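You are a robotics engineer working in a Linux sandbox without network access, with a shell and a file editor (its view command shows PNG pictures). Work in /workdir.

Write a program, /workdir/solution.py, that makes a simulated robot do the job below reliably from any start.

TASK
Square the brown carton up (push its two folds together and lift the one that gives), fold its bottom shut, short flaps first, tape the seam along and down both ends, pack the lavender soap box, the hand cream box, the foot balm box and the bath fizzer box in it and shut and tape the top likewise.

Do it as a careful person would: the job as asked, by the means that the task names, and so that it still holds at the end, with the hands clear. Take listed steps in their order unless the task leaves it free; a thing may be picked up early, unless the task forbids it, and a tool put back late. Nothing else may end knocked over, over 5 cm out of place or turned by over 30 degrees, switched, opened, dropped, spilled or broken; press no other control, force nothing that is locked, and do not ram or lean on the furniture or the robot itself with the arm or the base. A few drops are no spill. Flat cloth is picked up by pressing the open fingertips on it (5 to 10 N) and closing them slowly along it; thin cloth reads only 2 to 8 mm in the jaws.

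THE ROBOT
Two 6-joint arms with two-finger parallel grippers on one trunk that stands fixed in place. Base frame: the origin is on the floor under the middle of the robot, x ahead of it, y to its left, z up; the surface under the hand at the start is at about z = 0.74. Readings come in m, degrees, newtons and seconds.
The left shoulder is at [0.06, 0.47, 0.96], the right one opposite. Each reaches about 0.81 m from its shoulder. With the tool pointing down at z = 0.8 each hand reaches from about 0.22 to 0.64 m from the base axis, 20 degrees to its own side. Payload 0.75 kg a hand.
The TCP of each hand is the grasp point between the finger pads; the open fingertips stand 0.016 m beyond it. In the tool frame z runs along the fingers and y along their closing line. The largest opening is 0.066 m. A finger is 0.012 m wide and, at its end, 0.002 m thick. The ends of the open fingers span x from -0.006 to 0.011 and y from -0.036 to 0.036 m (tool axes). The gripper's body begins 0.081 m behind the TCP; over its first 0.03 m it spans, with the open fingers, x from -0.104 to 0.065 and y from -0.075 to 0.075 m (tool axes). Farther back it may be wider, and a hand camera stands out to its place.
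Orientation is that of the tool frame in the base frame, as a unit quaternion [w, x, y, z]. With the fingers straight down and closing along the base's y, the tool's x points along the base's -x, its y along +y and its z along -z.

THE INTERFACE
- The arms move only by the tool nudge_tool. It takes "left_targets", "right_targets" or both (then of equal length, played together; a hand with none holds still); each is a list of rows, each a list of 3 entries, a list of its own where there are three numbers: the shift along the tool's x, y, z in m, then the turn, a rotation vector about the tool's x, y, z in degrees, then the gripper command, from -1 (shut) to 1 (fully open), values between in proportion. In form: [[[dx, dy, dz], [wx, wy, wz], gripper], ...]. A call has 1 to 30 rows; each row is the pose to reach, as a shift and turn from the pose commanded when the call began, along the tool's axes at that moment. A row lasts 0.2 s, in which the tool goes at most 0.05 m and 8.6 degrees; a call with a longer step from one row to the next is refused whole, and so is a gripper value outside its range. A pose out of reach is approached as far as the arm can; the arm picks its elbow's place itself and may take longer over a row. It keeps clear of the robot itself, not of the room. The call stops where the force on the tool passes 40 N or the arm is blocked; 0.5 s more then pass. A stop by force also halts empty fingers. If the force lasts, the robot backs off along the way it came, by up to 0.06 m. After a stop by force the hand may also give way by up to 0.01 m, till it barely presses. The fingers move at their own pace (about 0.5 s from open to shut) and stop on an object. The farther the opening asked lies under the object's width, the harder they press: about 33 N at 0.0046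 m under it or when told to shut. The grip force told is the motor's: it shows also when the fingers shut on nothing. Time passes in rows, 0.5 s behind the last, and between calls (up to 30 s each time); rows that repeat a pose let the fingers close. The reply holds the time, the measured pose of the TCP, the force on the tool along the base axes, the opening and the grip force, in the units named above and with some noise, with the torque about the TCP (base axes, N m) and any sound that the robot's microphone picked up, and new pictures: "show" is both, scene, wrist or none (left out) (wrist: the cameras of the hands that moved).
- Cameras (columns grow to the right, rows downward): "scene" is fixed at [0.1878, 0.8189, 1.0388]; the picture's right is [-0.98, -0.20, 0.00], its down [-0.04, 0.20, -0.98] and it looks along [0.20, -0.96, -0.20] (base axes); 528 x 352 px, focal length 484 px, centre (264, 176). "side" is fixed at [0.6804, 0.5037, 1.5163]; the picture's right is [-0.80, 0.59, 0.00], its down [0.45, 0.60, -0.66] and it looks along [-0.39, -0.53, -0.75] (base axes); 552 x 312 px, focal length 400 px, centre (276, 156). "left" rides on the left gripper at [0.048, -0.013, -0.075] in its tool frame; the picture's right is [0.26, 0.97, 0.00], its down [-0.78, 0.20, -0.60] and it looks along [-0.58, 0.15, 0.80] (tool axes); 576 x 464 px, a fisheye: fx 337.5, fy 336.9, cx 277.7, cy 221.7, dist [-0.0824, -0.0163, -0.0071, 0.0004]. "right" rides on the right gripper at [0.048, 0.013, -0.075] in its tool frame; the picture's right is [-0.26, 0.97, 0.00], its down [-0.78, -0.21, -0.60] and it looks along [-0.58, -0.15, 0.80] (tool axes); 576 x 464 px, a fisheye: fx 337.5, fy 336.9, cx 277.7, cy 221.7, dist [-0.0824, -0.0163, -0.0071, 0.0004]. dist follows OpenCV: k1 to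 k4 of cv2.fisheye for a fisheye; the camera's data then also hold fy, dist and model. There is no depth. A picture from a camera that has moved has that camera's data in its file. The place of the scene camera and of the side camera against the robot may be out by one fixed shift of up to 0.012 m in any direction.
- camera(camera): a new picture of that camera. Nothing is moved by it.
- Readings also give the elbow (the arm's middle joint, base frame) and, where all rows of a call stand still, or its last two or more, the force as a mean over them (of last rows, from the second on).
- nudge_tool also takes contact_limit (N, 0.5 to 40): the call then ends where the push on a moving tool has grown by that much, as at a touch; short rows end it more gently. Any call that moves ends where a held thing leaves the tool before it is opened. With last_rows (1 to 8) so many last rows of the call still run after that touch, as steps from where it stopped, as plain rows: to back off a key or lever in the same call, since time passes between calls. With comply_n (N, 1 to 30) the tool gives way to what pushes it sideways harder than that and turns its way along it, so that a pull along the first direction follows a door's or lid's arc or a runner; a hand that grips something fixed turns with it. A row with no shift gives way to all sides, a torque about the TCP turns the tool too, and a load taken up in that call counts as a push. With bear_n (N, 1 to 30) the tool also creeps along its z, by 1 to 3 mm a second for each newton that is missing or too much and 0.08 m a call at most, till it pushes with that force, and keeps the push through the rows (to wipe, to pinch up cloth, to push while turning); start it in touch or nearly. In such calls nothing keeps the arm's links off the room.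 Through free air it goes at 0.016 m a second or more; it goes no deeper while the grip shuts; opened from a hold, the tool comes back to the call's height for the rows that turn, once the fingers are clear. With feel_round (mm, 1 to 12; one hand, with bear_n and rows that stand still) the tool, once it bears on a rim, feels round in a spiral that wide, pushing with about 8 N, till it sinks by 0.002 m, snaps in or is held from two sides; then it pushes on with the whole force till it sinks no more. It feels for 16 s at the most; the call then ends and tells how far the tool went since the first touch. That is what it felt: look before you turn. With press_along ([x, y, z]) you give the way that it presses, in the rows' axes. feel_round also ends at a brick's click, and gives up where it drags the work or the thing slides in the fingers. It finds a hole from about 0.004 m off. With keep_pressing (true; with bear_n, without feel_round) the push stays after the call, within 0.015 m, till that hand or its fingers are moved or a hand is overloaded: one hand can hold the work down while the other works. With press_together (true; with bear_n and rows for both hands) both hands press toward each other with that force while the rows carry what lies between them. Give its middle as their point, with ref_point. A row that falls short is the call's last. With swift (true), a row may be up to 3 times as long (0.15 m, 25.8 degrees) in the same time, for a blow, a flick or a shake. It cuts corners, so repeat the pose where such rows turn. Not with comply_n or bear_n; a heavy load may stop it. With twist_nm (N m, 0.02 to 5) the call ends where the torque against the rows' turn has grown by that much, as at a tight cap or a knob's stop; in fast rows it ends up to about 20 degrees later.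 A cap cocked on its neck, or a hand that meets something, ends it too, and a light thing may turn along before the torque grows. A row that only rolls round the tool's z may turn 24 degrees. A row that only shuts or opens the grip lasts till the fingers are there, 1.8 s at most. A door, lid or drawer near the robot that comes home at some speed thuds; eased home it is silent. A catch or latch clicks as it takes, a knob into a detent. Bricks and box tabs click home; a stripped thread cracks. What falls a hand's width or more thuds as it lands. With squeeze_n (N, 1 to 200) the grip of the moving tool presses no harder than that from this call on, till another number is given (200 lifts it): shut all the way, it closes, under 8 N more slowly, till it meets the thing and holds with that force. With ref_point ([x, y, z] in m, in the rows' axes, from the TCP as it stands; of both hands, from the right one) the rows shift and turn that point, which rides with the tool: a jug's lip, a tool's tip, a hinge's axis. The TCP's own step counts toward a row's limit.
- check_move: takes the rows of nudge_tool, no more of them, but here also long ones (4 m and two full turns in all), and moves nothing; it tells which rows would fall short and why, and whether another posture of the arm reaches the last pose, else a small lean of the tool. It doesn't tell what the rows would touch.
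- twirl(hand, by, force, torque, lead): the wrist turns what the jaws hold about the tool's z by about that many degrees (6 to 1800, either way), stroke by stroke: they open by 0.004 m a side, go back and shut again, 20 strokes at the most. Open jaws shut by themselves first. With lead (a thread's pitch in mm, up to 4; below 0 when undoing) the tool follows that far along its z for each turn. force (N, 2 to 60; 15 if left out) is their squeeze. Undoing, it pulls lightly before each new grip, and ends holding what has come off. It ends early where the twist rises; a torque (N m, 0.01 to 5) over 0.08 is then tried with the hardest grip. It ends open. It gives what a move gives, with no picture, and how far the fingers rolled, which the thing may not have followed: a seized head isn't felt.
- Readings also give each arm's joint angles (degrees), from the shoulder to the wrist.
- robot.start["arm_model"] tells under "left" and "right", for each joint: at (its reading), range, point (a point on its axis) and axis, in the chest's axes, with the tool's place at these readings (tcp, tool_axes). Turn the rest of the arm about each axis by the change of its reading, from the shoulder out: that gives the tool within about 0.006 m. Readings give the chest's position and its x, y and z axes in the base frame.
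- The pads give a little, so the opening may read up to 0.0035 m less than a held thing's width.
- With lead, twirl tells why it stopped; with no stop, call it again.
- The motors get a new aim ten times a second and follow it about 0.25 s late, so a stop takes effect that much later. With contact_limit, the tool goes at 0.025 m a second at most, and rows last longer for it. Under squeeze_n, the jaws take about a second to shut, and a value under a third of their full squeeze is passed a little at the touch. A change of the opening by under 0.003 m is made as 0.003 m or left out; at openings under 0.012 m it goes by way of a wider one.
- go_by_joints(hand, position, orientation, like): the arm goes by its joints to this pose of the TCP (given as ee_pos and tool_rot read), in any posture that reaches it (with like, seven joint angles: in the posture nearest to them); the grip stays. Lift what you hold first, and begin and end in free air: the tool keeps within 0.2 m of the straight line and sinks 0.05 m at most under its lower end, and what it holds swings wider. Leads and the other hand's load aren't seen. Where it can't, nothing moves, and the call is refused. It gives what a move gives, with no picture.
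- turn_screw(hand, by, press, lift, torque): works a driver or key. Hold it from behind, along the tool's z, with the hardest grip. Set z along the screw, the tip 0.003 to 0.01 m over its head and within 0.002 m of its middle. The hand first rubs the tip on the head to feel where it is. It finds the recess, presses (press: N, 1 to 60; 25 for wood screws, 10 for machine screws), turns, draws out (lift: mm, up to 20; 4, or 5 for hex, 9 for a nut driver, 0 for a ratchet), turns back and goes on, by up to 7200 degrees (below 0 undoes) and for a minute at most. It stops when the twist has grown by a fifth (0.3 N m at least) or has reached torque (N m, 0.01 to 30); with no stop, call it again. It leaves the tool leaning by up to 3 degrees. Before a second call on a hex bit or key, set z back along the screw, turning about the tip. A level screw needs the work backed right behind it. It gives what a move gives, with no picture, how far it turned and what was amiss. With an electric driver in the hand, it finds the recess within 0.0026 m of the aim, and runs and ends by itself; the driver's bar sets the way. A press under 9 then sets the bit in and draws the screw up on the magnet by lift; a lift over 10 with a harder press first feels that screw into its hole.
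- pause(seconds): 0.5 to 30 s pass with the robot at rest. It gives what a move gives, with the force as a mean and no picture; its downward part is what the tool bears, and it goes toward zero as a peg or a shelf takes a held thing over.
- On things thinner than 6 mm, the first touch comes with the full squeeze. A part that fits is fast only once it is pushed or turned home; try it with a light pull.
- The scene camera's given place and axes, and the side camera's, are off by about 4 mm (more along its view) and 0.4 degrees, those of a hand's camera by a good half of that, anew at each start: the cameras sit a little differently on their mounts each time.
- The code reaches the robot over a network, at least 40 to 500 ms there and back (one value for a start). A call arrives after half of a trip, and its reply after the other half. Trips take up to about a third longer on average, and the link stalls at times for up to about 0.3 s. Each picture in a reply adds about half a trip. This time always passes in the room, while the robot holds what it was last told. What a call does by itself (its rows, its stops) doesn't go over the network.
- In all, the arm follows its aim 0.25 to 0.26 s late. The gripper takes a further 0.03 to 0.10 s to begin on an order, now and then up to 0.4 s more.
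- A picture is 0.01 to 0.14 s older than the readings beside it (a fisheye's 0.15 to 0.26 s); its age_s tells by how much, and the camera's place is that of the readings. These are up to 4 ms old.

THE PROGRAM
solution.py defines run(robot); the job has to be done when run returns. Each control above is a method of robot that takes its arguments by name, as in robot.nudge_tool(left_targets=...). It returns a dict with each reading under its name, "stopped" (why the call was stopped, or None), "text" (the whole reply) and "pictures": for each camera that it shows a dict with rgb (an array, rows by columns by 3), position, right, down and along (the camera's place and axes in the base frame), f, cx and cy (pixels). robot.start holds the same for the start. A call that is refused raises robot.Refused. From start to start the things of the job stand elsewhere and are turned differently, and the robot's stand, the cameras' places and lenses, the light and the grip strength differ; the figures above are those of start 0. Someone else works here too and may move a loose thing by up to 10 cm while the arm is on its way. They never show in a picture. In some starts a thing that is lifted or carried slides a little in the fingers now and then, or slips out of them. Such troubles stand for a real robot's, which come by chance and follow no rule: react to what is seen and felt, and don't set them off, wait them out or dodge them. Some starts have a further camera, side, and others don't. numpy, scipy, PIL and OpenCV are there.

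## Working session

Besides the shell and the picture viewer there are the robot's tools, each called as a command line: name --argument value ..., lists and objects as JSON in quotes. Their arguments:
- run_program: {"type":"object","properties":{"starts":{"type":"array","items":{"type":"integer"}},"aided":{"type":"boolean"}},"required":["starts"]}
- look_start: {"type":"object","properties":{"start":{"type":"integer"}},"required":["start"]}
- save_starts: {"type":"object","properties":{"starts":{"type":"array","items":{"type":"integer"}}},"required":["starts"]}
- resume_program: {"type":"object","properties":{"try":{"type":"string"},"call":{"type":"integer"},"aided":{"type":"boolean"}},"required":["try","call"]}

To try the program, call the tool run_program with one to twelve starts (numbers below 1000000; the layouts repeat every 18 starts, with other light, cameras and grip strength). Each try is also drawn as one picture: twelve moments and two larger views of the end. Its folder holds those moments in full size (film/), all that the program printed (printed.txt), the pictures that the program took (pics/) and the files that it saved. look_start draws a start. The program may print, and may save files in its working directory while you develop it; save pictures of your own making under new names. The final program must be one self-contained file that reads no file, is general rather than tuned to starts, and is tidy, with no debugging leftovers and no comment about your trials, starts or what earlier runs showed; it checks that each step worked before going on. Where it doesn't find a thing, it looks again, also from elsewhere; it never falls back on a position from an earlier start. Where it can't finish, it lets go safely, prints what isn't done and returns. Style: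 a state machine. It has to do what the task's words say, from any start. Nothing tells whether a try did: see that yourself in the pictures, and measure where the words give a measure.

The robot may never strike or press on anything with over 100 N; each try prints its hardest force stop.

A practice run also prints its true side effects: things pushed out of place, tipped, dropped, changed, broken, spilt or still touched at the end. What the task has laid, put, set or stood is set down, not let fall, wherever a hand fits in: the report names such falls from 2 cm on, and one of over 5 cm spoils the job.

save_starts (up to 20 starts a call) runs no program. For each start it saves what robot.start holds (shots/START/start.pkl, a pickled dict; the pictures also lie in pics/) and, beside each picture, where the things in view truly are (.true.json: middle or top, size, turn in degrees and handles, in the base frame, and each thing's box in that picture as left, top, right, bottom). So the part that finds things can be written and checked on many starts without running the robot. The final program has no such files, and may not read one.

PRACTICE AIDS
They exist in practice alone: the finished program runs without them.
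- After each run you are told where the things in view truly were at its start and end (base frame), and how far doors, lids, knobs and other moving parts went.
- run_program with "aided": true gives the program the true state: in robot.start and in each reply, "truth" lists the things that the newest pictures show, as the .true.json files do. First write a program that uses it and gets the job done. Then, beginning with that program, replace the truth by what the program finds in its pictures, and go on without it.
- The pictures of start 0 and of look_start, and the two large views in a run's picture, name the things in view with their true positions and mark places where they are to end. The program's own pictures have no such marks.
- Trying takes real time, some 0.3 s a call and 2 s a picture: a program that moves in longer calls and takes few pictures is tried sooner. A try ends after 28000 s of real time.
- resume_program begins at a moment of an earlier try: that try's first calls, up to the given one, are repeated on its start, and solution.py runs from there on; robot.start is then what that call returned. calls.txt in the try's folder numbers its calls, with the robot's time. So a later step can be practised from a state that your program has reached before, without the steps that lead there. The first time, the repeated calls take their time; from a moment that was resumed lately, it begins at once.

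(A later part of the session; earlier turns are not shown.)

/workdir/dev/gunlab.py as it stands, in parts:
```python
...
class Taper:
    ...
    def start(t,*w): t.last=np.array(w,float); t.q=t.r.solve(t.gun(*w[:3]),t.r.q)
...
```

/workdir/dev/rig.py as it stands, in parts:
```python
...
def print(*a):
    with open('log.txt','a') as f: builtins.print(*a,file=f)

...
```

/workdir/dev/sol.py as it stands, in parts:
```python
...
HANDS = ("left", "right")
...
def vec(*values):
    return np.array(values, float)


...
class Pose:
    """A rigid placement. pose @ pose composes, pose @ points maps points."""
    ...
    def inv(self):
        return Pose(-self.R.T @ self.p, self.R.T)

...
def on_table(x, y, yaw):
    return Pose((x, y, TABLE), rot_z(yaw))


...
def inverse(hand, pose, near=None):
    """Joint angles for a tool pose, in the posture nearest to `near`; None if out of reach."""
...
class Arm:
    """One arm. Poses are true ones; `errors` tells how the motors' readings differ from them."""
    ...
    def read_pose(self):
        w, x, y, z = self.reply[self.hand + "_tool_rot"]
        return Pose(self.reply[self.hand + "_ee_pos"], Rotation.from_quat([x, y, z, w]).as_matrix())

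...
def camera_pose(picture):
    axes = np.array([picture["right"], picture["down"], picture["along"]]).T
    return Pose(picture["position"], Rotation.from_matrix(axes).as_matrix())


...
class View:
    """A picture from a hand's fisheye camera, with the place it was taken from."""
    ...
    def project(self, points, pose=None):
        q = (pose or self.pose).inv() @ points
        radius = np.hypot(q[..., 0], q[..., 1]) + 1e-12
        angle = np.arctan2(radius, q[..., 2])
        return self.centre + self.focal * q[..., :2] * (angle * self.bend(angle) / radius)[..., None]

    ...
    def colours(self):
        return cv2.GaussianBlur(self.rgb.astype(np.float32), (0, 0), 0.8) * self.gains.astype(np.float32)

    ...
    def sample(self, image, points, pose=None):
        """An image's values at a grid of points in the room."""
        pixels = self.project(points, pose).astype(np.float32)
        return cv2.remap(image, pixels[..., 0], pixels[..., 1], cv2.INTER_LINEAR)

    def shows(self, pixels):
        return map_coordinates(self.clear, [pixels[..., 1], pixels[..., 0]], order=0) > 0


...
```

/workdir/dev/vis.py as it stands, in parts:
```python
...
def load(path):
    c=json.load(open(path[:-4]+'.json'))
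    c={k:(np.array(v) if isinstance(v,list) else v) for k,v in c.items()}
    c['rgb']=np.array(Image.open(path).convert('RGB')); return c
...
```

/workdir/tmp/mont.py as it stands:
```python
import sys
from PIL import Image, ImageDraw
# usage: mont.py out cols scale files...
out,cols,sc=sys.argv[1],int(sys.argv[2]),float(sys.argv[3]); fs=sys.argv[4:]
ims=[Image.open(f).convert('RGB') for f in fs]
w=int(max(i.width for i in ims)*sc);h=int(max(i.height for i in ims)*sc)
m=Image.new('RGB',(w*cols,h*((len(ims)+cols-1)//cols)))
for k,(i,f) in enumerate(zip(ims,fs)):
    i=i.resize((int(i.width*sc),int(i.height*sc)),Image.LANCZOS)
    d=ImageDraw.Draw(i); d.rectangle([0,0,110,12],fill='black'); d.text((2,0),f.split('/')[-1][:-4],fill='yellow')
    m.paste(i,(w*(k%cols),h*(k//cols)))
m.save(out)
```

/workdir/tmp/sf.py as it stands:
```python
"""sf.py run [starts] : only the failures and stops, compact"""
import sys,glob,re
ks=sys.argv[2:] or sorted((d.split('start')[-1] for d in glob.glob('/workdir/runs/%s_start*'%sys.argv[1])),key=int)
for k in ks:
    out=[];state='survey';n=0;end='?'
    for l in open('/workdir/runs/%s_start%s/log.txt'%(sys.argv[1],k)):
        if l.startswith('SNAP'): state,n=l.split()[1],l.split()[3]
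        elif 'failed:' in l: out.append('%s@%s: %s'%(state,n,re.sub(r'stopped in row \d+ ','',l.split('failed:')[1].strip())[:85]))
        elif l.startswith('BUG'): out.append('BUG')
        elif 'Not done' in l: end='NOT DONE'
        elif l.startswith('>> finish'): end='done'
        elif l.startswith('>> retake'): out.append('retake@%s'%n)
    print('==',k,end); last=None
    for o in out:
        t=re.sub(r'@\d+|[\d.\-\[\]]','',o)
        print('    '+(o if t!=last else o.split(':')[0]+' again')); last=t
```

```bash
cd /workdir; for s in 37 45 47; do echo "== $s"; grep -v "^#\|^  File\|^    [a-zJ^r~]\|^$\|SNAP\|cpu" runs/102_start$s/log.txt | cut -c1-170 | head -14; done
```

```text
== 37
>> survey
>> calibrate
   ! 67 left hand out of reach, approached as far as the arm can: row 26 (row 26: the arm would meet the robot's body; short by 0.007 m and 3.0 degrees)
   REFUSED 70 go_by_joints it found no way there; nothing moved
   ! 81 left hand out of reach, approached as far as the arm can: row 17 (row 17: the arm would meet the robot's body; short by 0.017 m and 7.0 degrees)
   ! 83 left hand out of reach, approached as far as the arm can: row 1 (row 1: the arm would meet the robot's body; short by 0.01 m and 5.0 degrees)
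   ! 84 left hand out of reach, approached as far as the arm can: row 1 (row 1: the arm would meet the robot's body; short by 0.012 m and 5.0 degrees)
   ! 86 left hand out of reach, approached as far as the arm can: row 1 (row 1: the arm would meet the robot's body; short by 0.01 m and 5.0 degrees)
   ! 87 left hand out of reach, approached as far as the arm can: row 1 (row 1: the arm would meet the robot's body; short by 0.012 m and 5.0 degrees)
   TROUBLE the left hand was stopped on its way: a row fell short ['step', 'calibrate', 'sight', 'travel', 'expect']
>>   failed: the left hand was stopped on its way: a row fell short
   flat true [ 0.446 -0.039  0.74 ] -105.0 est-true [-33.  -9.   0.] 0.0
>> draw back
   flat true [ 0.446 -0.039  0.74 ] -105.0 est-true [-33.  -9.   0.] 0.0
== 45
>> survey
>> calibrate
   ! 79 left hand out of reach, approached as far as the arm can: row 10 (row 10: the arm would meet the robot's body; short by 0.005 m and 6.0 degrees)
   ! 81 left hand out of reach, approached as far as the arm can: row 1 (row 1: the arm would meet the robot's body; short by 0.011 m and 6.0 degrees)
   ! 83 left hand out of reach, approached as far as the arm can: row 1 (row 1: the arm would meet the robot's body; short by 0.012 m and 6.0 degrees)
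   TROUBLE the left hand was stopped on its way: a row fell short ['step', 'calibrate', 'sight', 'travel', 'expect']
>>   failed: the left hand was stopped on its way: a row fell short
   flat true [ 0.348 -0.217  0.74 ] -80.0 est-true [ 24. -36.   0.] 5.0
>> draw back
   flat true [ 0.348 -0.217  0.74 ] -80.0 est-true [ 24. -36.   0.] 5.0
>> look again
   flat true [ 0.348 -0.217  0.74 ] -80.0 est-true [ 24. -36.   0.] 5.0
   tray true [0.379, 0.075, 0.746] 102.0 est-true [-339. -130.   -6.]
>> survey
== 47
>> survey
>> calibrate
   TROUBLE the left camera cannot make out the tray ['step', 'calibrate', 'expect']
>>   failed: the left camera cannot make out the tray
   flat true [ 0.492 -0.099  0.74 ] -143.0 est-true [-11.   5.   0.] -1.0
>> draw back
   flat true [ 0.492 -0.099  0.74 ] -143.0 est-true [-11.   5.   0.] -1.0
>> look again
   flat true [ 0.492 -0.099  0.74 ] -143.0 est-true [-11.   5.   0.] -1.0
   tray true [0.437, 0.253, 0.746] 29.0 est-true [-52.  87.  -6.]
>> survey
>> calibrate
   TROUBLE the left camera cannot make out the tray ['step', 'calibrate', 'expect']
>>   failed: the left camera cannot make out the tray
```

```bash
cd /workdir; sed -n '/>> fold short/,$p' runs/102_start44/log.txt | grep -v "^  File\|^    [a-zJ^r~]\|^$\|cpu" | cut -c1-190 | head -60; python3 tmp/sf.py 102 36 39 40 42 43 46
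```

```text
>> fold short flaps
   fit#235 [ 0.4   -0.092  0.911] yaw 111.1 skew 5.7 [ 0.  4.  4. -3.] share 0.57 n 490 moved [-0. -4.]
   ! 243 stopped in row 5 (right hand): the held thing left the tool; the commanded pose is now the measured one
   box#251 [ 0.397 -0.096  0.861] yaw -76.1 up [ 0.002 -0.002 -1.   ] rms 1.5 bbf=0 btf=1 bw=92 fbf=0 lbf=108 ltf=0 lw=87 rbf=108 rtf=0 rw=87
   est centre [ 0.4   -0.092  0.861] yaw 111.1 skew 5.7 [ 0. 90.  4. 90.]
SNAP fold_long_flaps call 252 t 549.9
>> fold long flaps
   fit#262 [ 0.402 -0.094  0.911] yaw 104.0 skew 2.7 [ 0. 83.  1. 77.] share 0.56 n 479 moved [ 2. -3.]
   fit#278 [ 0.39  -0.086  0.911] yaw 167.1 skew 2.4 [ 3. 93. -3. 77.] share 0.51 n 402 moved [-5. -6.]
   fit#284 [ 0.391 -0.085  0.911] yaw 167.2 skew 2.6 [ 4. 87. -2. 82.] share 0.60 n 383 moved [-4. -5.]
   TROUBLE the left hand is not on the flaps ['step', 'fold_long_flaps', 'expect']
#292 t=631.2  l e[ 0.   1.  -7.2] 0.5° F[ 0.  -0.2  1.6] w66.0 r e[-1.9  0.4 -1.9] 0.5° F[1.9 1.1 4.4] w0.0
>>   failed: the left hand is not on the flaps
   box#295 [ 0.365 -0.168  0.861] yaw -9.2 up [-0.001  0.    -1.   ] rms 1.4 bbf=1 btf=0 bw=92 fbf=73 ftf=2 lbf=100 ltf=0 lw=87 rbf=96 rw=87
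   est centre [ 0.391 -0.085  0.861] yaw 167.2 skew 2.6 [ 4. 87. -2. 82.]
SNAP draw_back call 296 t 633.2
>> draw back
   box#303 [ 0.368 -0.175  0.861] yaw -8.2 up [-0.002  0.002 -1.   ] rms 1.3 bbf=1 btf=0 bw=92 fbf=42 ftf=1 lbf=100 ltf=0 lw=87 rbf=96 rw=87
   est centre [ 0.391 -0.085  0.861] yaw 167.2 skew 2.6 [ 4. 87. -2. 82.]
SNAP look_again call 304 t 642.2
>> look again
   fit#311 [ 0.371 -0.174  0.911] yaw 170.8 skew 2.4 [43. 87.  1. 82.] share 0.55 n 388 moved [-20. -89.]
   fit#311 [ 0.372 -0.177  0.911] yaw 172.6 skew 3.2 [-83.  14. -57.  27.] share 0.43 n 358 moved [-19. -92.]
   fit#311 [ 0.37  -0.173  0.911] yaw 172.1 skew 1.2 [43. 14.  1. 25.] share 0.45 n 382 moved [-20. -87.]
   fit#311 [ 0.371 -0.177  0.911] yaw 172.6 skew 3.4 [-83.  80. -57.  59.] share 0.35 n 424 moved [-19. -92.]
   fit#311 [ 0.371 -0.174  0.911] yaw 170.9 skew 2.1 [43. 80.  1. 78.] share 0.51 n 391 moved [-20. -89.]
   fit#311 [ 0.371 -0.174  0.911] yaw 171.0 skew 2.2 [43. 90.  1. 89.] share 0.51 n 385 moved [-20. -89.]
   fit#311 [ 0.375 -0.173  0.911] yaw 163.4 skew 3.3 [65. 90. 72. 90.] share 0.23 n 446 moved [-15. -88.]
   fit#317 [ 0.37  -0.175  0.911] yaw 171.2 skew 2.7 [45. 87. -0. 85.] share 0.56 n 333 moved [-21. -90.]
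   fit#317 [ 0.37  -0.176  0.911] yaw 172.9 skew 3.0 [-77.   5. -53.   0.] share 0.60 n 337 moved [-21. -91.]
   fit#317 [ 0.383 -0.145  0.911] yaw 93.9 skew 10.5 [ -3.  -6.  -4. -12.] share 0.18 n 453 moved [ -8. -60.]
   fit#317 [ 0.37  -0.176  0.911] yaw 171.7 skew 3.3 [-77.  80. -52.  80.] share 0.49 n 376 moved [-21. -91.]
   fit#317 [ 0.37  -0.175  0.911] yaw 171.2 skew 2.6 [45. 80. -1. 83.] share 0.54 n 333 moved [-21. -90.]
   fit#317 [ 0.37  -0.175  0.911] yaw 171.2 skew 2.6 [45. 90. -0. 94.] share 0.53 n 333 moved [-21. -90.]
   fit#317 [ 0.393 -0.049  0.911] yaw 172.1 skew 5.9 [87. 85. 91. 90.] share 0.26 n 402 moved [ 3. 36.]
   box#320 [ 0.368 -0.175  0.861] yaw -8.1 up [ 0.  0. -1.] rms 1.3 bbf=1 btf=0 bw=92 fbf=42 ftf=1 lbf=100 ltf=0 lw=87 rbf=96 rtf=0 rw=87
   est centre [ 0.37  -0.175  0.861] yaw 171.2 skew 2.7 [45. 90. -1. 97.]
   tray true [0.496, 0.242, 0.746] 157.0 est-true [ 7.  4. -6.]
SNAP fold_long_flaps call 321 t 689.8
>> fold long flaps
   fit#327 [ 0.373 -0.173  0.911] yaw 172.7 skew 3.4 [41. 71.  1. 97.] share 0.72 n 394 moved [3. 3.]
   fit#343 [ 0.393 -0.094  0.911] yaw 167.4 skew 3.1 [44. 39.  2. 97.] share 0.52 n 444 moved [ -2. -14.]
   fit#349 [ 0.389 -0.093  0.911] yaw 167.2 skew 0.0 [43. 70.  2. 97.] share 0.64 n 362 moved [ -6. -13.]
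   TROUBLE the left hand is not on the flaps ['step', 'fold_long_flaps', 'expect']
#357 t=760.5  l e[-1.   2.7 -8.8] 0.9° F[-0.6  1.8  1.3] w66.0 r e[-0.6 -0.4 -2.7] 0.5° F[-1.   1.   3.9] w0.0
>>   failed: the left hand is not on the flaps
   box#360 [ 0.366 -0.178  0.861] yaw -11.1 up [-0.001  0.    -1.   ] rms 1.4 bbf=1 btf=0 bw=92 fbf=74 ftf=2 lbf=100 ltf=0 lw=87 rbf=96 rw=87
   est centre [ 0.389 -0.093  0.861] yaw 167.2 skew 0.0 [43. 70.  2. 97.]
SNAP draw_back call 361 t 762.5
>> draw back
   box#368 [ 0.368 -0.184  0.861] yaw -10.0 up [-0.002  0.002 -1.   ] rms 1.4 bbf=1 btf=0 bw=92 fbf=44 ftf=1 lbf=100 ltf=0 lw=87 rbf=96 rw=87
   est centre [ 0.389 -0.093  0.861] yaw 167.2 skew 0.0 [43. 70.  2. 97.]
SNAP look_again call 369 t 771.2
>> look again
   fit#376 [ 0.373 -0.179  0.911] yaw 167.8 skew 0.2 [44. 66.  2. 97.] share 0.60 n 476 moved [-16. -87.]
   fit#376 [ 0.373 -0.178  0.911] yaw 167.0 skew 0.4 [-58.  18. -41.  -3.] share 0.30 n 454 moved [-17. -86.]
   fit#376 [ 0.373 -0.179  0.911] yaw 167.6 skew 0.2 [ -3.  24.   2. -12.] share 0.49 n 437 moved [-16. -87.]
   fit#376 [ 0.373 -0.179  0.911] yaw 166.7 skew 0.7 [-58.  79. -42.  80.] share 0.38 n 514 moved [-16. -86.]
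   fit#376 [ 0.373 -0.179  0.911] yaw 167.6 skew 0.3 [ 7. 75.  2. 80.] share 0.55 n 475 moved [-16. -87.]
   fit#376 [ 0.37  -0.18   0.911] yaw 171.7 skew -1.3 [43. 89. 69. 90.] share 0.49 n 458 moved [-20. -88.]
== 36 done
== 39 done
== 40 done
== 42 done
== 43 done
== 46 done
    fold_short_flaps@577: the fingers missed the flap
    fold_short_flaps@627 again
```

```bash
cd /workdir; cat src/40_flat.py src/45_table.py; ls runs/102_start45/pics | head -12; cat tmp/pv.py
```

```text
# --------------------------------------------------------- the flat carton
# Its frame lies on the table under the middle of the front wall, which faces down. x runs from the near fold
# (front wall to left wall) to the far fold (right wall to back wall); the bottom flaps lie toward -y.

LENGTH, WIDTH, FLAP, BOARD = 0.2, 0.14, 0.07, 0.0035
NEAR_FOLD, FAR_FOLD, FLAT_TOP = -0.1, 0.239, 0.0125
FLAT_MIDDLE = vec(0.0695, 0, FLAT_TOP)
FLAT_BLOCK = ((NEAR_FOLD, -0.121, 0), (FAR_FOLD, 0.121, FLAT_TOP))


def flat_edges():
    """Points on the upper layer's edges, their outward normals, and which of them lie on the slots."""
    lines = [((-0.1, -0.042), (-0.1, 0.042), (-1, 0), False), ((0.239, -0.046), (0.239, 0.046), (1, 0), False)]
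    for s in (1, -1):
        lines += [((-0.09, s * 0.1175), (0.03, s * 0.1175), (0, s), False),
                  ((0.048, s * 0.121), (0.23, s * 0.121), (0, s), False),
                  ((-0.097, s * 0.056), (-0.097, s * 0.112), (-1, 0), False),
                  ((0.236, s * 0.056), (0.236, s * 0.115), (1, 0), False),
                  ((0.0364, s * 0.056), (0.0364, s * 0.112), (1, 0), True),
                  ((0.0418, s * 0.056), (0.0418, s * 0.115), (-1, 0), True)]
    points, outward, slot = [], [], []
    for a, b, normal, is_slot in lines:
        for x, y in np.linspace(a, b, int(np.hypot(b[0] - a[0], b[1] - a[1]) / 0.006)):
            points.append((x, y, np.interp(x, (-0.1, 0.039), (0.0075, FLAT_TOP))))
            outward.append((*normal, 0))
            slot.append(is_slot)
    return np.array(points), np.array(outward, float), np.array(slot)


def spot_flat(view, near=(0.4, -0.2), reach=0.42):
    """The flat carton's rough place, in either of its two senses, and how well it shows."""
    grid = plan_grid(on_table(*near[:2], 0), reach, 0.005, FLAT_TOP)
    place, score = match_plan(view.sample(view.evidence(is_card), grid), grid,
                              [corners_of(*FLAT_BLOCK) - FLAT_MIDDLE], range(-180, 0, 3))
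    return place @ Pose((-FLAT_MIDDLE[0], 0, 0)), score


def camera_over_flat(view, guess):
    """Fit the camera to the flat carton's edges. Returns its pose in the carton's frame and the edge points that fit."""
    points, outward, slot = flat_edges()
    image, start, x = view.colours()[..., 0], guess.inv() @ view.pose, np.zeros(6)

    def pose(x):
        return Pose(start.p + x[3:], from_rotvec(x[:3]) @ start.R)

    def misfit(x):
        across = ((view.project(points[used], pose(x)) - found[used]) * normal[used]).sum(1)
        return np.r_[across, x[:3] / 6, x[3:] / 0.03]

    for span in (20, 14, 8, 8, 4, 3, 3):
        pixels = view.project(points, pose(x))
        normal = unit(view.project(points + 0.001 * outward @ rot_z(-90), pose(x)) - pixels)[:, ::-1] * (-1, 1)
        found, used = find_edges(view, image, pixels, normal, span, 12)
        used &= ~slot | (span < 6)
        x = least_squares(misfit, x, loss="soft_l1", f_scale=span / 8, max_nfev=12).x
    fits = np.zeros(len(points), bool)
    fits[used] = np.abs(misfit(x)[:-6]) < 1.2
    return pose(x), fits


def sight_flat(view, near):
    """The camera's pose in the flat carton's frame, or None where the picture doesn't show enough of it."""
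    _, outward, slot = flat_edges()
    guess = spot_flat(view, near @ FLAT_MIDDLE, 0.31)[0]
    seen = [camera_over_flat(view, place) for place in (guess, guess @ Pose((2 * FLAT_MIDDLE[0], 0, 0), rot_z(180)))]
    pose, fits = max(seen, key=lambda s: s[1].sum() + 3 * s[1][slot].sum())
    sides = [(fits & ~slot & (outward @ n > 0.5)).sum() for n in ((1, 0, 0), (-1, 0, 0), (0, 1, 0), (0, -1, 0))]
    return pose if fits.sum() > 85 and fits[slot].sum() > 8 and sorted(sides)[1] > 6 else None


# ---------------------------------------------------------------- the tray
# Its frame lies on the table under its middle, x along its length.

TRAY_FLOOR = 0.004
TRAY_BLOCK = ((-0.145, -0.095, 0), (0.145, 0.095, 0.012))
TRAY_SHAPE = np.array([(sx * (x + 0.012 * c), sy * (y + 0.012 * s), z)
                       for x, y, z in ((0.133, 0.083, 0.0105), (0.126, 0.076, 0))
                       for c, s in map(cos_sin, (0, 45, 90)) for sx in (-1, 1) for sy in (-1, 1)])


def spot_tray(view, near=(0.42, 0.2), reach=0.4):
    """The tray's rough place and how well it shows."""
    grid = plan_grid(on_table(*near[:2], 0), reach, 0.005, 0.008)
    return match_plan(view.sample(view.evidence(is_grey), grid), grid, [TRAY_SHAPE], range(0, 180, 3))


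def sight_tray(view, near):
    """The camera's pose in the tray's frame, or None where the picture doesn't show enough of it."""
    guess = spot_tray(view, near.p, 0.28)[0]
    guess = guess @ Pose(R=rot_z(180 * (abs(wrap(guess.yaw - near.yaw)) > 90)))

    def place(x):
        return guess @ Pose(x[:3], from_rotvec(x[3:]))

    x, share, count = fit_outline([view], is_not_mat, lambda x: [place(x) @ TRAY_SHAPE],
                                  vec(0.03, 0.03, 0.03, 6, 6, 6), crisp=False)
    return place(x).inv() @ view.pose if share > 0.62 and share * count > 85 else None


# --------------------------------------------------------------- the table

CLUTTER_HEIGHT = 0.28


class Table:
    """What the pictures show of the table: its outline, and the line behind which other things stand on it."""

    def __init__(self, views, footprints):
        xs, self.ys = np.arange(0.1, 0.9, 0.005), np.arange(-0.95, 0.8, 0.005)
        x, y = np.meshgrid(xs, self.ys)
        grid, votes, looks = np.stack([x, y, np.full_like(x, TABLE)], -1), 0, 0
        for view in views:
            steep = unit(view.pose.p - grid)[..., 2] > 0.45
            votes = votes + steep * (view.sample(view.evidence(is_surely_mat), grid) > 0.6)
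            looks = looks + steep * view.sample(view.clear, grid).astype(int)
        free = cv2.morphologyEx((votes > looks // 8).astype(np.uint8), cv2.MORPH_OPEN, np.ones((3, 3)))
        _, labels, sizes, _ = cv2.connectedComponentsWithStats(free)
        free &= sizes[labels, cv2.CC_STAT_AREA] > 1200
        if not free.any():
            raise Trouble("the table does not show in the pictures")
        self.outline = cv2.convexHull(grid[free > 0][:, :2].astype(np.float32))
        for corners in footprints:
            hull = cv2.convexHull(np.round((corners[:, :2] - grid[0, 0, :2]) / 0.005).astype(np.int32))
            cv2.fillConvexPoly(free, hull, 1)
            cv2.polylines(free, [hull], True, 1, 4)
        low, high = self.outline[:, 0].min(0), self.outline[:, 0].max(0)
        taken = (free == 0) & (x > low[0] + 0.15) & (y > low[1]) & (y < high[1]) & (looks > 1)
        taken = cv2.morphologyEx(taken.astype(np.uint8), cv2.MORPH_OPEN, np.ones((13, 13)))
        far = np.where(taken.any(1), xs[taken.argmax(1)], xs[-1])
        self.far = (far + 2 * np.abs(self.ys[:, None] - self.ys)).min(1)

    def depth(self, points):
        """How far the outermost of these points lies within the table's edges."""
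        return min(cv2.pointPolygonTest(self.outline, (float(x), float(y)), True) for x, y, _ in points)

    def distance(self, points):
        """The least distance to the things at the back, which are taken to lean away like the leaflet."""
        x, y, z = (points - (0, 0, TABLE)).T
        return np.maximum(0.89 * (np.interp(y, self.ys, self.far) + 0.5 * z - x), z - CLUTTER_HEIGHT).min()
000_left.json
000_left.png
000_right.json
000_right.png
000_scene.json
000_scene.png
000_side.json
000_side.png
003_left.json
003_left.png
005_right.json
005_right.png
"""views from a run's pics"""
import sys,re,json,copy; sys.path.insert(0,'/workdir/tmp')
from a14 import *
def snapshot(d,state,k=-1):
    m=re.findall(r'SNAP %s call (\d+) t ([\d.]+)'%state,open('/workdir/runs/%s/log.txt'%d).read())[k]; return load(m[1])
def view(j,d,name):
    p=json.load(open('/workdir/runs/%s/pics/%s.json'%(d,name))); p['rgb']=np.array(Image.open('/workdir/runs/%s/pics/%s.png'%(d,name)).convert('RGB'))
    a=copy.copy(j.arms[name.split('_')[1]]); tool=camera_pose(p)@a.lens.mount.inv()
    q=inverse(a.hand,tool,vec(0,20,70,0,70,0))
    a.read_pose=lambda:tool; a.read_joints=lambda:q; a.reply=dict(a.reply); a.reply[a.hand+'_width']=OPEN
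    return View(p,a)
def drawn(v,parts):
    im=np.ascontiguousarray(v.rgb).copy()
    for p in outline(v,parts)[1]: cv2.circle(im,(int(p[0]),int(p[1])),1,(0,0,255),-1)
    return im
```

```bash
cd /workdir; for s in 37 45 47; do ls runs/102_start$s/pics/*_left.png | sed -n 2,5p; done > /tmp/l.txt; python3 tmp/mont.py /tmp/m.png 4 0.6 $(cat /tmp/l.txt); cat tmp/a14.py; grep -h "tray true" runs/102_start37/log.txt | head -3
```

```text
import sys,glob,pickle; sys.dont_write_bytecode=True; sys.path.insert(0,'/workdir/dev')
import lab; from lab import *
def load(t):
    f=sorted(glob.glob('/workdir/snaps/%s_*'%t),key=os.path.getmtime)[-1]; j,label,n,tr=pickle.load(open(f,'rb')); return j
if __name__=='__main__':
  for t in ('262.1','395.8'):
    j=load(t); print('flat',j.flat.p,j.flat.yaw,'ease',j.squaring_ease(j.flat))
    places = [moved(SQUARING_PLACE, x, y, yaw) for x in np.arange(-0.09, 0.12, 0.015) for y in np.arange(-0.135, 0.1, 0.015) for yaw in (0, -10, 10, -20, 20)]
    t0=time.time(); goal = easiest(by_distance(places, SQUARING_PLACE), j.squaring_ease); print('goal',goal.p,goal.yaw,j.squaring_ease(goal),time.time()-t0)
    way = slide_way(j.flat, goal, lambda place: j.clearance(place @ block_points(*FLAT_BLOCK), "carton"))
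    way=[j.flat]+way
    axes = {hand: [aim(SIDE[hand] * heading, tilt, roll) for tilt in (25, 12, 35) for heading in (70, 40, 90) for roll in (180, 90, -90)] for hand in HANDS}
    def ease(hand, path):
        pressed = min(STAND.distance(pose.shifted(0, 0, -0.025) @ HAND_BODY) for pose in path)
        return pressed > 0 and min(pressed / 0.015, j.ease([(hand, hand_points(SHUT), path)], 'carton'))
    for hand,pts in (('left',[(-.03,0),(-.05,0),(-.07,0),(-.03,-.04),(-.07,-.04),(-.07,.04)]),('right',[(.17,0),(.2,0)])):
        for p in pts: print(hand,p,j.flat@(*p,0),np.round(max(ease(hand,dragging(way,(*p,FLAT_TOP),R)) for R in axes[hand]),2))
   tray true [0.422, 0.297, 0.746] -62.0 est-true [-357. -352.   -6.]
   tray true [0.422, 0.297, 0.746] -62.0 est-true [-357. -352.   -6.]
   tray true [0.422, 0.297, 0.746] -62.0 est-true [-357. -352.   -6.]
```

View /tmp/m.png

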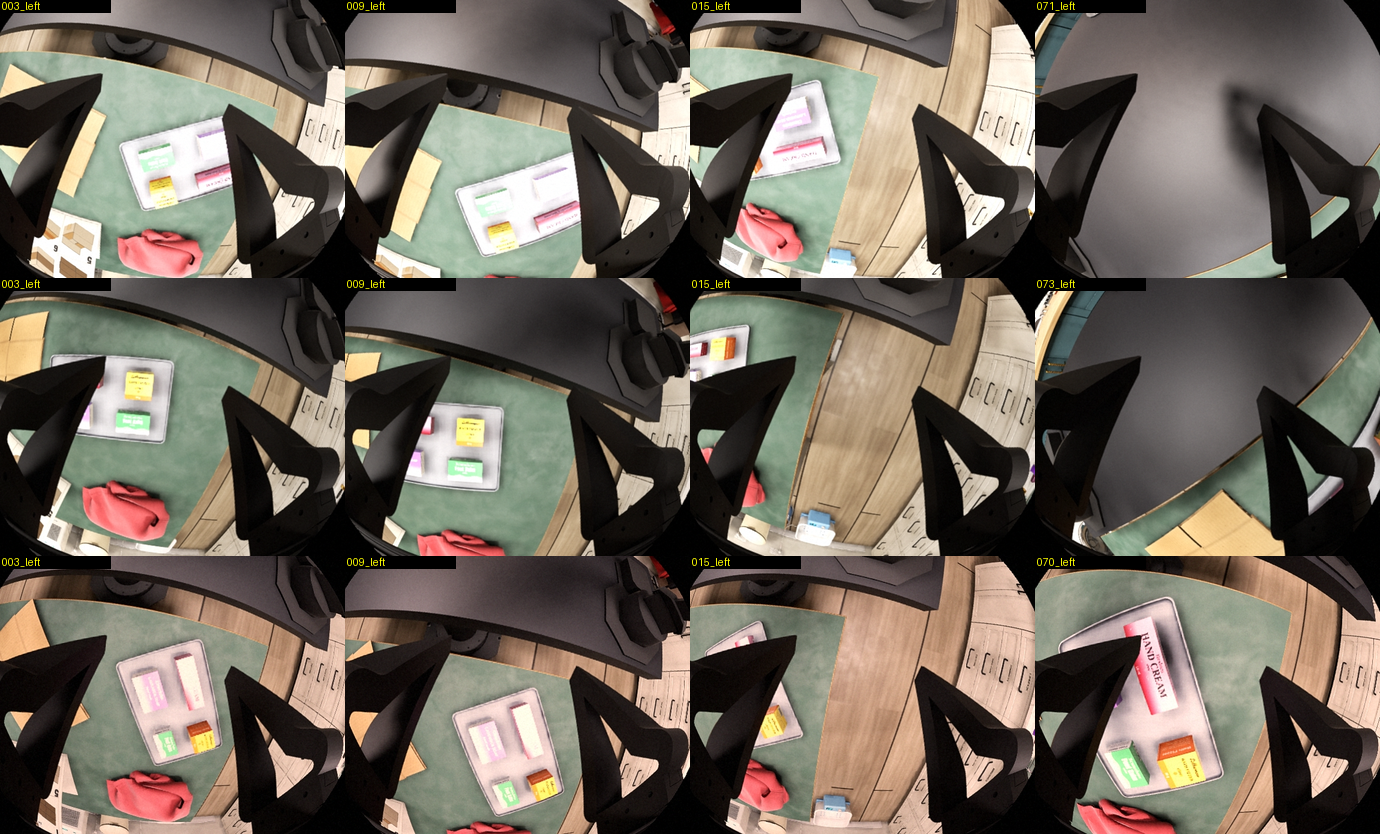

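save_starts --starts '[1000,1001,1002,1003,1004,1005,1006,1007,1008,1009,1010,1011,1012,1013,1014,1015,1016,1017,1018,1019]'

```text
shots/1000: start.pkl, pics/000_scene.true.json, pics/000_right.true.json, pics/000_left.true.json, pics/000_side.true.json
shots/1001: start.pkl, pics/000_scene.true.json, pics/000_right.true.json, pics/000_left.true.json, pics/000_side.true.json
shots/1002: start.pkl, pics/000_scene.true.json, pics/000_right.true.json, pics/000_left.true.json, pics/000_side.true.json
shots/1003: start.pkl, pics/000_scene.true.json, pics/000_right.true.json, pics/000_left.true.json, pics/000_side.true.json
shots/1004: start.pkl, pics/000_scene.true.json, pics/000_right.true.json, pics/000_left.true.json, pics/000_side.true.json
shots/1005: start.pkl, pics/000_scene.true.json, pics/000_right.true.json, pics/000_left.true.json, pics/000_side.true.json
shots/1006: start.pkl, pics/000_scene.true.json, pics/000_right.true.json, pics/000_left.true.json, pics/000_side.true.json
shots/1007: start.pkl, pics/000_scene.true.json, pics/000_right.true.json, pics/000_left.true.json, pics/000_side.true.json
shots/1008: start.pkl, pics/000_scene.true.json, pics/000_right.true.json, pics/000_left.true.json, pics/000_side.true.json
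shots/1009: start.pkl, pics/000_scene.true.json, pics/000_right.true.json, pics/000_left.true.json, pics/000_side.true.json
shots/1010: start.pkl, pics/000_scene.true.json, pics/000_right.true.json, pics/000_left.true.json, pics/000_side.true.json
shots/1011: start.pkl, pics/000_scene.true.json, pics/000_right.true.json, pics/000_left.true.json, pics/000_side.true.json
shots/1012: start.pkl, pics/000_scene.true.json, pics/000_right.true.json, pics/000_left.true.json, pics/000_side.true.json
shots/1013: start.pkl, pics/000_scene.true.json, pics/000_right.true.json, pics/000_left.true.json, pics/000_side.true.json
shots/1014: start.pkl, pics/000_scene.true.json, pics/000_right.true.json, pics/000_left.true.json, pics/000_side.true.json
shots/1015: start.pkl, pics/000_scene.true.json, pics/000_right.true.json, pics/000_left.true.json, pics/000_side.true.json
shots/1016: start.pkl, pics/000_scene.true.json, pics/000_right.true.json, pics/000_left.true.json, pics/000_side.true.json
shots/1017: start.pkl, pics/000_scene.true.json, pics/000_right.true.json, pics/000_left.true.json, pics/000_side.true.json
shots/1018: start.pkl, pics/000_scene.true.json, pics/000_right.true.json, pics/000_left.true.json, pics/000_side.true.json
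shots/1019: start.pkl, pics/000_scene.true.json, pics/000_right.true.json, pics/000_left.true.json, pics/000_side.true.json
```

```bash
cd /workdir; sed -n 1,30p src/30_camera.py; sed -n '/^class Rig/,/def wait/p' src/20_motion.py | head -40; grep -n "def look" -A8 src/*.py | head -30
```

```text
# ----------------------------------------------------------------- cameras

MAT_COLOUR = vec(105, 130, 118)
FINGER_CORNERS = np.array([(-0.003, 0, 0.016), (0.009, 0, 0.016), (0.009, 0.003, 0.016), (-0.003, 0.003, 0.016),
                           (-0.024, 0.001, -0.05), (0.032, 0.003, -0.045), (0.032, 0.025, -0.045), (-0.024, 0.025, -0.05),
                           (0.02, 0.025, -0.07), (-0.017, 0.025, -0.075), (-0.017, 0.005, -0.075)])


def camera_pose(picture):
    axes = np.array([picture["right"], picture["down"], picture["along"]]).T
    return Pose(picture["position"], Rotation.from_matrix(axes).as_matrix())


def true_camera(hand, joints, mount, errors):
    """A hand camera's place, from the joints as read and the arm's errors."""
    tool = forward(hand, joints + errors[:6]).shifted(errors[6:9])
    return tool @ Pose(mount.p + errors[9:12], from_rotvec(errors[12:15]) @ mount.R)


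class View:
    """A picture from a hand's fisheye camera, with the place it was taken from."""

    def __init__(self, picture, arm):
        self.focal, self.centre = vec(picture["f"], picture["fy"]), vec(picture["cx"], picture["cy"])
        self.dist = np.array(picture["dist"], float)
        self.hand, self.joints, self.mount = arm.hand, arm.read_joints(), arm.read_pose().inv() @ camera_pose(picture)
        self.pose = true_camera(arm.hand, self.joints, self.mount, arm.errors)
        self.rgb = np.asarray(picture["rgb"])
class Rig:
    """The two arms and their cameras."""

    def __init__(self, robot):
        self.robot = robot
        self.arms = {hand: Arm(hand, robot.start) for hand in HANDS}
        self.left, self.right = self.arms["left"], self.arms["right"]
        self.heard = ""

    def call(self, name, **arguments):
        reply = getattr(self.robot, name)(**arguments)
        for arm in self.arms.values():
            if arm.hand + "_ee_pos" in reply:
                arm.reply = reply
        self.heard += " ".join(re.findall(r"heard:( .*)", reply["text"]))
        return reply

    def wait(self, seconds=0.5):
src/20_motion.py:150:    def look(self, hand):
src/20_motion.py-151-        """A picture from a hand's camera, taken when the hand has come to rest."""
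src/20_motion.py-152-        self.wait()
src/20_motion.py-153-        return View(self.call("camera", camera=hand)["pictures"][hand], self.arms[hand])
src/20_motion.py-154-
src/20_motion.py-155-    def play(self, tracks, **options):
src/20_motion.py-156-        """Run rows of (joints, opening) for one or both hands. Returns why it stopped, or None."""
src/20_motion.py-157-        arms = [self.arms[hand] for hand in tracks]
src/20_motion.py-158-        poses, openings = [[arm.sent for arm in arms]], [None]
--
src/80_job.py:490:    def look_again(self):
src/80_job.py-491-        """See how the carton stands now and go on from there."""
src/80_job.py-492-        if self.tray_home is None:
src/80_job.py-493-            return "survey"
src/80_job.py-494-        if SQUARING in self.to_do:
src/80_job.py-495-            self.carton = self.carton or half_open(self.flat)
src/80_job.py-496-            self.forget("flat")
src/80_job.py-497-            self.park("left")
src/80_job.py-498-            if self.sight("right", "flat", 2):
```

save_starts --starts '[1020,1021,1022,1023,1024,1025,1026,1027,1028,1029,1030,1031,1032,1033,1034,1035,1036,1037,1038,1039]'

```text
shots/1020: start.pkl, pics/000_scene.true.json, pics/000_right.true.json, pics/000_left.true.json, pics/000_side.true.json
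shots/1021: start.pkl, pics/000_scene.true.json, pics/000_right.true.json, pics/000_left.true.json, pics/000_side.true.json
shots/1022: start.pkl, pics/000_scene.true.json, pics/000_right.true.json, pics/000_left.true.json, pics/000_side.true.json
shots/1023: start.pkl, pics/000_scene.true.json, pics/000_right.true.json, pics/000_left.true.json, pics/000_side.true.json
shots/1024: start.pkl, pics/000_scene.true.json, pics/000_right.true.json, pics/000_left.true.json, pics/000_side.true.json
shots/1025: start.pkl, pics/000_scene.true.json, pics/000_right.true.json, pics/000_left.true.json, pics/000_side.true.json
shots/1026: start.pkl, pics/000_scene.true.json, pics/000_right.true.json, pics/000_left.true.json, pics/000_side.true.json
shots/1027: start.pkl, pics/000_scene.true.json, pics/000_right.true.json, pics/000_left.true.json, pics/000_side.true.json
shots/1028: start.pkl, pics/000_scene.true.json, pics/000_right.true.json, pics/000_left.true.json, pics/000_side.true.json
shots/1029: start.pkl, pics/000_scene.true.json, pics/000_right.true.json, pics/000_left.true.json, pics/000_side.true.json
shots/1030: start.pkl, pics/000_scene.true.json, pics/000_right.true.json, pics/000_left.true.json, pics/000_side.true.json
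shots/1031: start.pkl, pics/000_scene.true.json, pics/000_right.true.json, pics/000_left.true.json, pics/000_side.true.json
shots/1032: start.pkl, pics/000_scene.true.json, pics/000_right.true.json, pics/000_left.true.json, pics/000_side.true.json
shots/1033: start.pkl, pics/000_scene.true.json, pics/000_right.true.json, pics/000_left.true.json, pics/000_side.true.json
shots/1034: start.pkl, pics/000_scene.true.json, pics/000_right.true.json, pics/000_left.true.json, pics/000_side.true.json
shots/1035: start.pkl, pics/000_scene.true.json, pics/000_right.true.json, pics/000_left.true.json, pics/000_side.true.json
shots/1036: start.pkl, pics/000_scene.true.json, pics/000_right.true.json, pics/000_left.true.json, pics/000_side.true.json
shots/1037: start.pkl, pics/000_scene.true.json, pics/000_right.true.json, pics/000_left.true.json, pics/000_side.true.json
shots/1038: start.pkl, pics/000_scene.true.json, pics/000_right.true.json, pics/000_left.true.json, pics/000_side.true.json
shots/1039: start.pkl, pics/000_scene.true.json, pics/000_right.true.json, pics/000_left.true.json, pics/000_side.true.json
```

```bash
cd /workdir; cat > tmp/sv.py <<'EOF'
"""views and truth of saved starts, and the survey views of runs"""
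import sys,pickle,glob,json,copy,os
sys.dont_write_bytecode=True
sys.path.insert(0,'/workdir/dev')
from lab import *
import sol
def shot(k):
    s=pickle.load(open('/workdir/shots/%d/start.pkl'%k,'rb')); T={}
    for j in glob.glob('/workdir/shots/%d/pics/*.true.json'%k):
        x=json.load(open(j)); x=x['things'] if isinstance(x,dict) else x
        T.update({t['name']:t for t in x})
    A={h:Arm(h,s) for h in HANDS}
    return {h:View(s['pictures'][h],A[h]) for h in HANDS},T
def layout(k):
    T={}
    for m in [k%18]+[n for n in range(1000,1060) if n%18==k%18 and os.path.exists('/workdir/shots/%d'%n)]:
        for j in glob.glob('/workdir/shots/%d/pics/*.true.json'%m):
            x=json.load(open(j)); x=x['things'] if isinstance(x,dict) else x
            T.update({t['name']:t for t in x})
    return T
def survey(run,k):
    s=pickle.load(open('/workdir/shots/%d/start.pkl'%(k%18),'rb')); A={h:Arm(h,s) for h in HANDS}; V=[]
    d='/workdir/runs/%s_start%d/pics/'%(run,k)
    for f in sorted(glob.glob(d+'*_left.json')+glob.glob(d+'*_right.json'))[2:8]:
        p=json.load(open(f)); p['rgb']=np.array(Image.open(f[:-4]+'png').convert('RGB')); h=f[:-5].split('_')[-1]
        a=A[h]; mount=a.read_pose().inv()@camera_pose(s['pictures'][h]); b=copy.copy(a)
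        tool=camera_pose(p)@mount.inv(); q=inverse(h,tool,vec(0,20,70,0,70,0))
        b.read_pose=lambda tool=tool:tool; b.read_joints=lambda q=q:q
        V.append(View(p,b)); a.gains=b.gains
    return V
EOF
cat > tmp/a50.py <<'EOF'
from sv import *
for k in (37,45,47,36,39,40,42,43,44,46):
    V=survey('102',k); T=layout(k); c=np.array(T['grey gift tray']['centre'])
    print(k,np.round(V[0].gains,2),np.round(V[1].gains,2),*['%.2f/%d'%(s,1e3*np.linalg.norm((p.p-c)[:2])) for p,s in map(spot_tray,V)],'| flat',*['%.2f'%s for p,s in map(spot_flat,V)])
EOF
cd tmp; python3 a50.py
```

```text
37 [0.64 0.7  0.72] [0.68 0.73 0.75] 0.28/25 0.15/302 0.42/501 0.25/534 0.26/15 0.06/429 | flat 0.13 0.29 0.11 0.31 0.07 0.19
45 [0.85 0.9  0.96] [1.06 1.07 1.13] 0.30/6 0.17/50 0.31/363 0.14/110 0.20/366 0.12/146 | flat 0.18 0.60 0.16 0.63 0.07 0.42
47 [0.9  0.88 0.81] [0.84 0.86 0.84] 0.14/189 0.15/258 0.14/268 0.26/498 0.15/102 0.08/549 | flat 0.20 0.49 0.10 0.55 0.12 0.13
36 [0.88 0.86 0.87] [1.08 1.1  1.12] 0.65/23 0.18/466 0.69/23 0.16/193 0.24/323 0.08/286 | flat 0.21 0.43 0.14 0.41 0.06 0.13
39 [0.95 0.86 0.77] [0.8  0.74 0.65] 0.37/20 0.16/159 0.45/20 0.14/216 0.19/329 0.08/322 | flat 0.14 0.60 0.12 0.72 0.08 0.14
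40 [0.85 0.86 0.84] [0.98 0.96 0.93] 0.61/2 0.16/268 0.65/5 0.16/309 0.22/446 0.07/421 | flat 0.25 0.56 0.15 0.61 0.14 0.20
42 [0.99 1.02 1.04] [1.11 1.1  1.09] 0.65/32 0.14/217 0.67/29 0.28/465 0.23/8 0.07/377 | flat 0.21 0.65 0.18 0.56 0.06 0.27
43 [0.86 0.85 0.83] [1.03 1.04 1.02] 0.55/5 0.16/249 0.61/6 0.16/255 0.22/369 0.07/348 | flat 0.17 0.57 0.20 0.63 0.11 0.22
44 [1.07 0.97 0.91] [0.98 0.94 0.89] 0.69/44 0.16/199 0.65/44 0.17/285 0.27/461 0.08/445 | flat 0.24 0.76 0.11 0.72 0.18 0.25
46 [0.95 0.96 0.94] [1.11 1.08 1.07] 0.53/21 0.15/130 0.56/14 0.17/200 0.18/430 0.07/252 | flat 0.24 0.62 0.17 0.63 0.10 0.22
```

```bash
cd /workdir/tmp; cat > a51.py <<'EOF'
from sv import *
def stat(v,pts):
    px=v.project(pts); ok=v.shows(px)
    if ok.mean()<.3: return None
    c=v.sample(v.colours(),pts[None])[0][ok]; raw=v.sample(v.rgb,pts[None])[0][ok]
    n=c/(c.sum(1,keepdims=True)+30); return np.median(n,0),np.median(raw,0)
rows=[]
for k in list(range(18))+list(range(1000,1040)):
    V,T=shot(k); T={**layout(k),**T}
    t=T['grey gift tray']; tr=on_table(*t['centre'][:2],t['yaw']); i=T['brown carton inside']; F=on_table(*i['top'][:2],i['yaw'])@Pose((0,.045,0))
    a=stat(V['left'],tr@np.array([(x,y,.004) for x in np.linspace(-.12,.12,25) for y in np.linspace(-.07,.07,15) if abs(x)<.012 or abs(y)<.011]))
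    out=[]
    for h in HANDS:
        b=stat(V[h],F@np.array([(x,y,.01) for x in np.linspace(-.06,.2,20) for y in np.linspace(-.08,.08,10)])); out.append(b)
    f=lambda s:'%s %s'%(np.round(s[0],3),s[1].astype(int)) if s else '-'
    g=lambda s,t:'%.1f'%t(*s[0]) if s else '-'
    rows.append((a[0][0]-a[0][2] if a else 0,'%d gains %s tray %s grey %s | card R %s %s L %s'%(k,np.round(V['left'].gains,2),f(a),g(a,is_grey),f(out[1]),g(out[1],is_card),g(out[0],is_card))))
for r in sorted(rows): print(r[1])
EOF
python3 a51.py | sed 's/  */ /g' | awk 'NR<=8 || NR>=36'; python3 a51.py | sed 's/  */ /g' | awk '{print $(NF-2),$NF}' | sort -n | head -12 | tr '\n' ';'
```

```text
1028 gains [1.03 1.09 1.13] tray [0.304 0.315 0.337] [199 195 201] grey 0.7 | card R [0.374 0.333 0.234] [253 213 146] 1.0 L -
12 gains [1.19 1.17 1.18] tray [0.304 0.315 0.337] [179 188 199] grey 0.7 | card R [0.377 0.331 0.242] [229 189 129] 1.0 L -
1030 gains [0.96 1.05 1.15] tray [0.305 0.308 0.338] [209 188 194] grey 1.0 | card R [0.385 0.326 0.239] [236 201 141] 1.2 L -
1 gains [1.17 1.21 1.24] tray [0.304 0.317 0.336] [186 188 191] grey 0.6 | card R [0.389 0.331 0.23 ] [199 161 109] 1.3 L 1.4
1000 gains [0.86 0.93 0.98] tray [0.304 0.309 0.336] [230 205 219] grey 0.9 | card R [0.382 0.331 0.233] [219 181 123] 1.2 L 1.2
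1023 gains [0.91 0.95 0.98] tray [0.303 0.315 0.334] [214 212 214] grey 0.7 | card R [0.385 0.331 0.232] [207 165 111] 1.2 L 1.1
1017 gains [0.88 0.92 0.93] tray [0.302 0.318 0.331] [210 210 217] grey 0.5 | card R [0.386 0.33 0.234] [214 181 126] 1.2 L 0.9
1007 gains [0.81 0.86 0.86] tray [0.3 0.319 0.329] [221 217 209] grey 0.4 | card R [0.361 0.334 0.246] [215 191 144] 0.7 L 0.7
1011 gains [0.91 0.9 0.87] tray [0.316 0.314 0.324] [218 220 236] grey 1.1 | card R [0.378 0.33 0.24 ] [254 228 173] 1.0 L -
1009 gains [0.71 0.75 0.72] tray [0.307 0.326 0.315] [248 252 255] grey 0.4 | card R [0.355 0.334 0.259] [254 226 178] 0.5 L 0.6
1015 gains [1.04 1.07 1.05] tray [0.316 0.316 0.323] [205 198 207] grey 1.1 | card R [0.387 0.327 0.233] [214 186 135] 1.3 L -
1021 gains [1.21 1.15 1.1 ] tray [0.318 0.312 0.324] [171 176 190] grey 1.3 | card R [0.39 0.324 0.229] [206 178 130] 1.4 L 1.5
6 gains [1.08 1.06 0.94] tray [0.316 0.317 0.321] [191 186 210] grey 1.0 | card R [0.398 0.328 0.226] [195 151 110] 1.5 L 1.5
1029 gains [1.06 0.98 0.91] tray [0.318 0.314 0.323] [195 209 231] grey 1.2 | card R [0.397 0.329 0.228] [213 186 136] 1.4 L 1.6
1032 gains [1.05 1.02 0.99] tray [0.317 0.312 0.32 ] [191 183 202] grey 1.3 | card R [0.396 0.324 0.223] [226 195 145] 1.5 L 1.5
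1036 gains [0.79 0.8 0.73] tray [0.313 0.314 0.315] [217 210 232] grey 1.0 | card R [0.36 0.329 0.251] [203 186 155] 0.7 L -
1010 gains [0.91 0.9 0.87] tray [0.317 0.316 0.319] [212 213 222] grey 1.1 | card R - - L -
1039 gains [1. 1.01 0.98] tray [0.32 0.315 0.321] [217 208 216] grey 1.2 | card R [0.387 0.327 0.232] [210 178 133] 1.3 L -
1003 gains [0.99 0.98 0.95] tray [0.317 0.316 0.318] [192 190 198] grey 1.1 | card R [0.37 0.326 0.244] [240 212 163] 0.9 L 1.0
1016 gains [1. 1. 1.] tray - grey - | card R [0.384 0.331 0.234] [212 178 125] 1.2 L -
11 gains [0.9 0.88 0.81] tray [0.316 0.318 0.316] [212 217 235] grey 1.0 | card R [0.376 0.327 0.245] [235 208 164] 1.0 L 1.1
1020 gains [1.06 1.04 1. ] tray [0.318 0.315 0.318] [191 189 200] grey 1.2 | card R [0.384 0.328 0.238] [230 205 162] 1.2 L -
1033 gains [0.89 0.85 0.81] tray [0.317 0.317 0.317] [220 231 241] grey 1.1 | card R [0.378 0.325 0.236] [219 196 151] 1.1 L 1.2
17 gains [1. 0.94 0.85] tray [0.319 0.317 0.318] [202 212 210] grey 1.1 | card R [0.4 0.324 0.224] [223 188 137] 1.5 L -
1038 gains [0.85 0.85 0.79] tray [0.316 0.319 0.314] [218 217 234] grey 0.9 | card R [0.369 0.328 0.25 ] [254 231 190] 0.9 L -
1022 gains [1.03 1. 0.95] tray [0.322 0.315 0.317] [208 201 197] grey 1.3 | card R [0.4 0.321 0.225] [218 182 135] 1.6 L 1.7
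1005 gains [0.88 0.82 0.77] tray [0.321 0.312 0.315] [209 210 231] grey 1.4 | card R [0.377 0.325 0.243] [237 207 162] 1.0 L 1.2
1035 gains [0.97 0.9 0.8 ] tray [0.321 0.317 0.313] [208 220 249] grey 1.2 | card R [0.399 0.325 0.223] [195 159 117] 1.5 L 1.4
8 gains [0.9 0.91 0.92] tray [0.33 0.312 0.319] [214 210 200] grey 1.3 | card R [0.375 0.329 0.243] [225 205 158] 1.0 L -
9 gains [0.7 0.72 0.66] tray [0.316 0.324 0.304] [247 244 254] grey 0.8 | card R [0.367 0.326 0.246] [226 206 168] 0.9 L 0.7
1034 gains [0.85 0.82 0.73] tray [0.338 0.319 0.298] [218 223 232] grey 0.3 | card R [0.366 0.328 0.251] [228 206 174] 0.8 L -
- -;- -;0.3 -;0.5 0.6;0.6 0.7;0.7 -;0.7 0.7;0.8 -;0.8 1.0;0.9 -;0.9 -;0.9 0.7;
```

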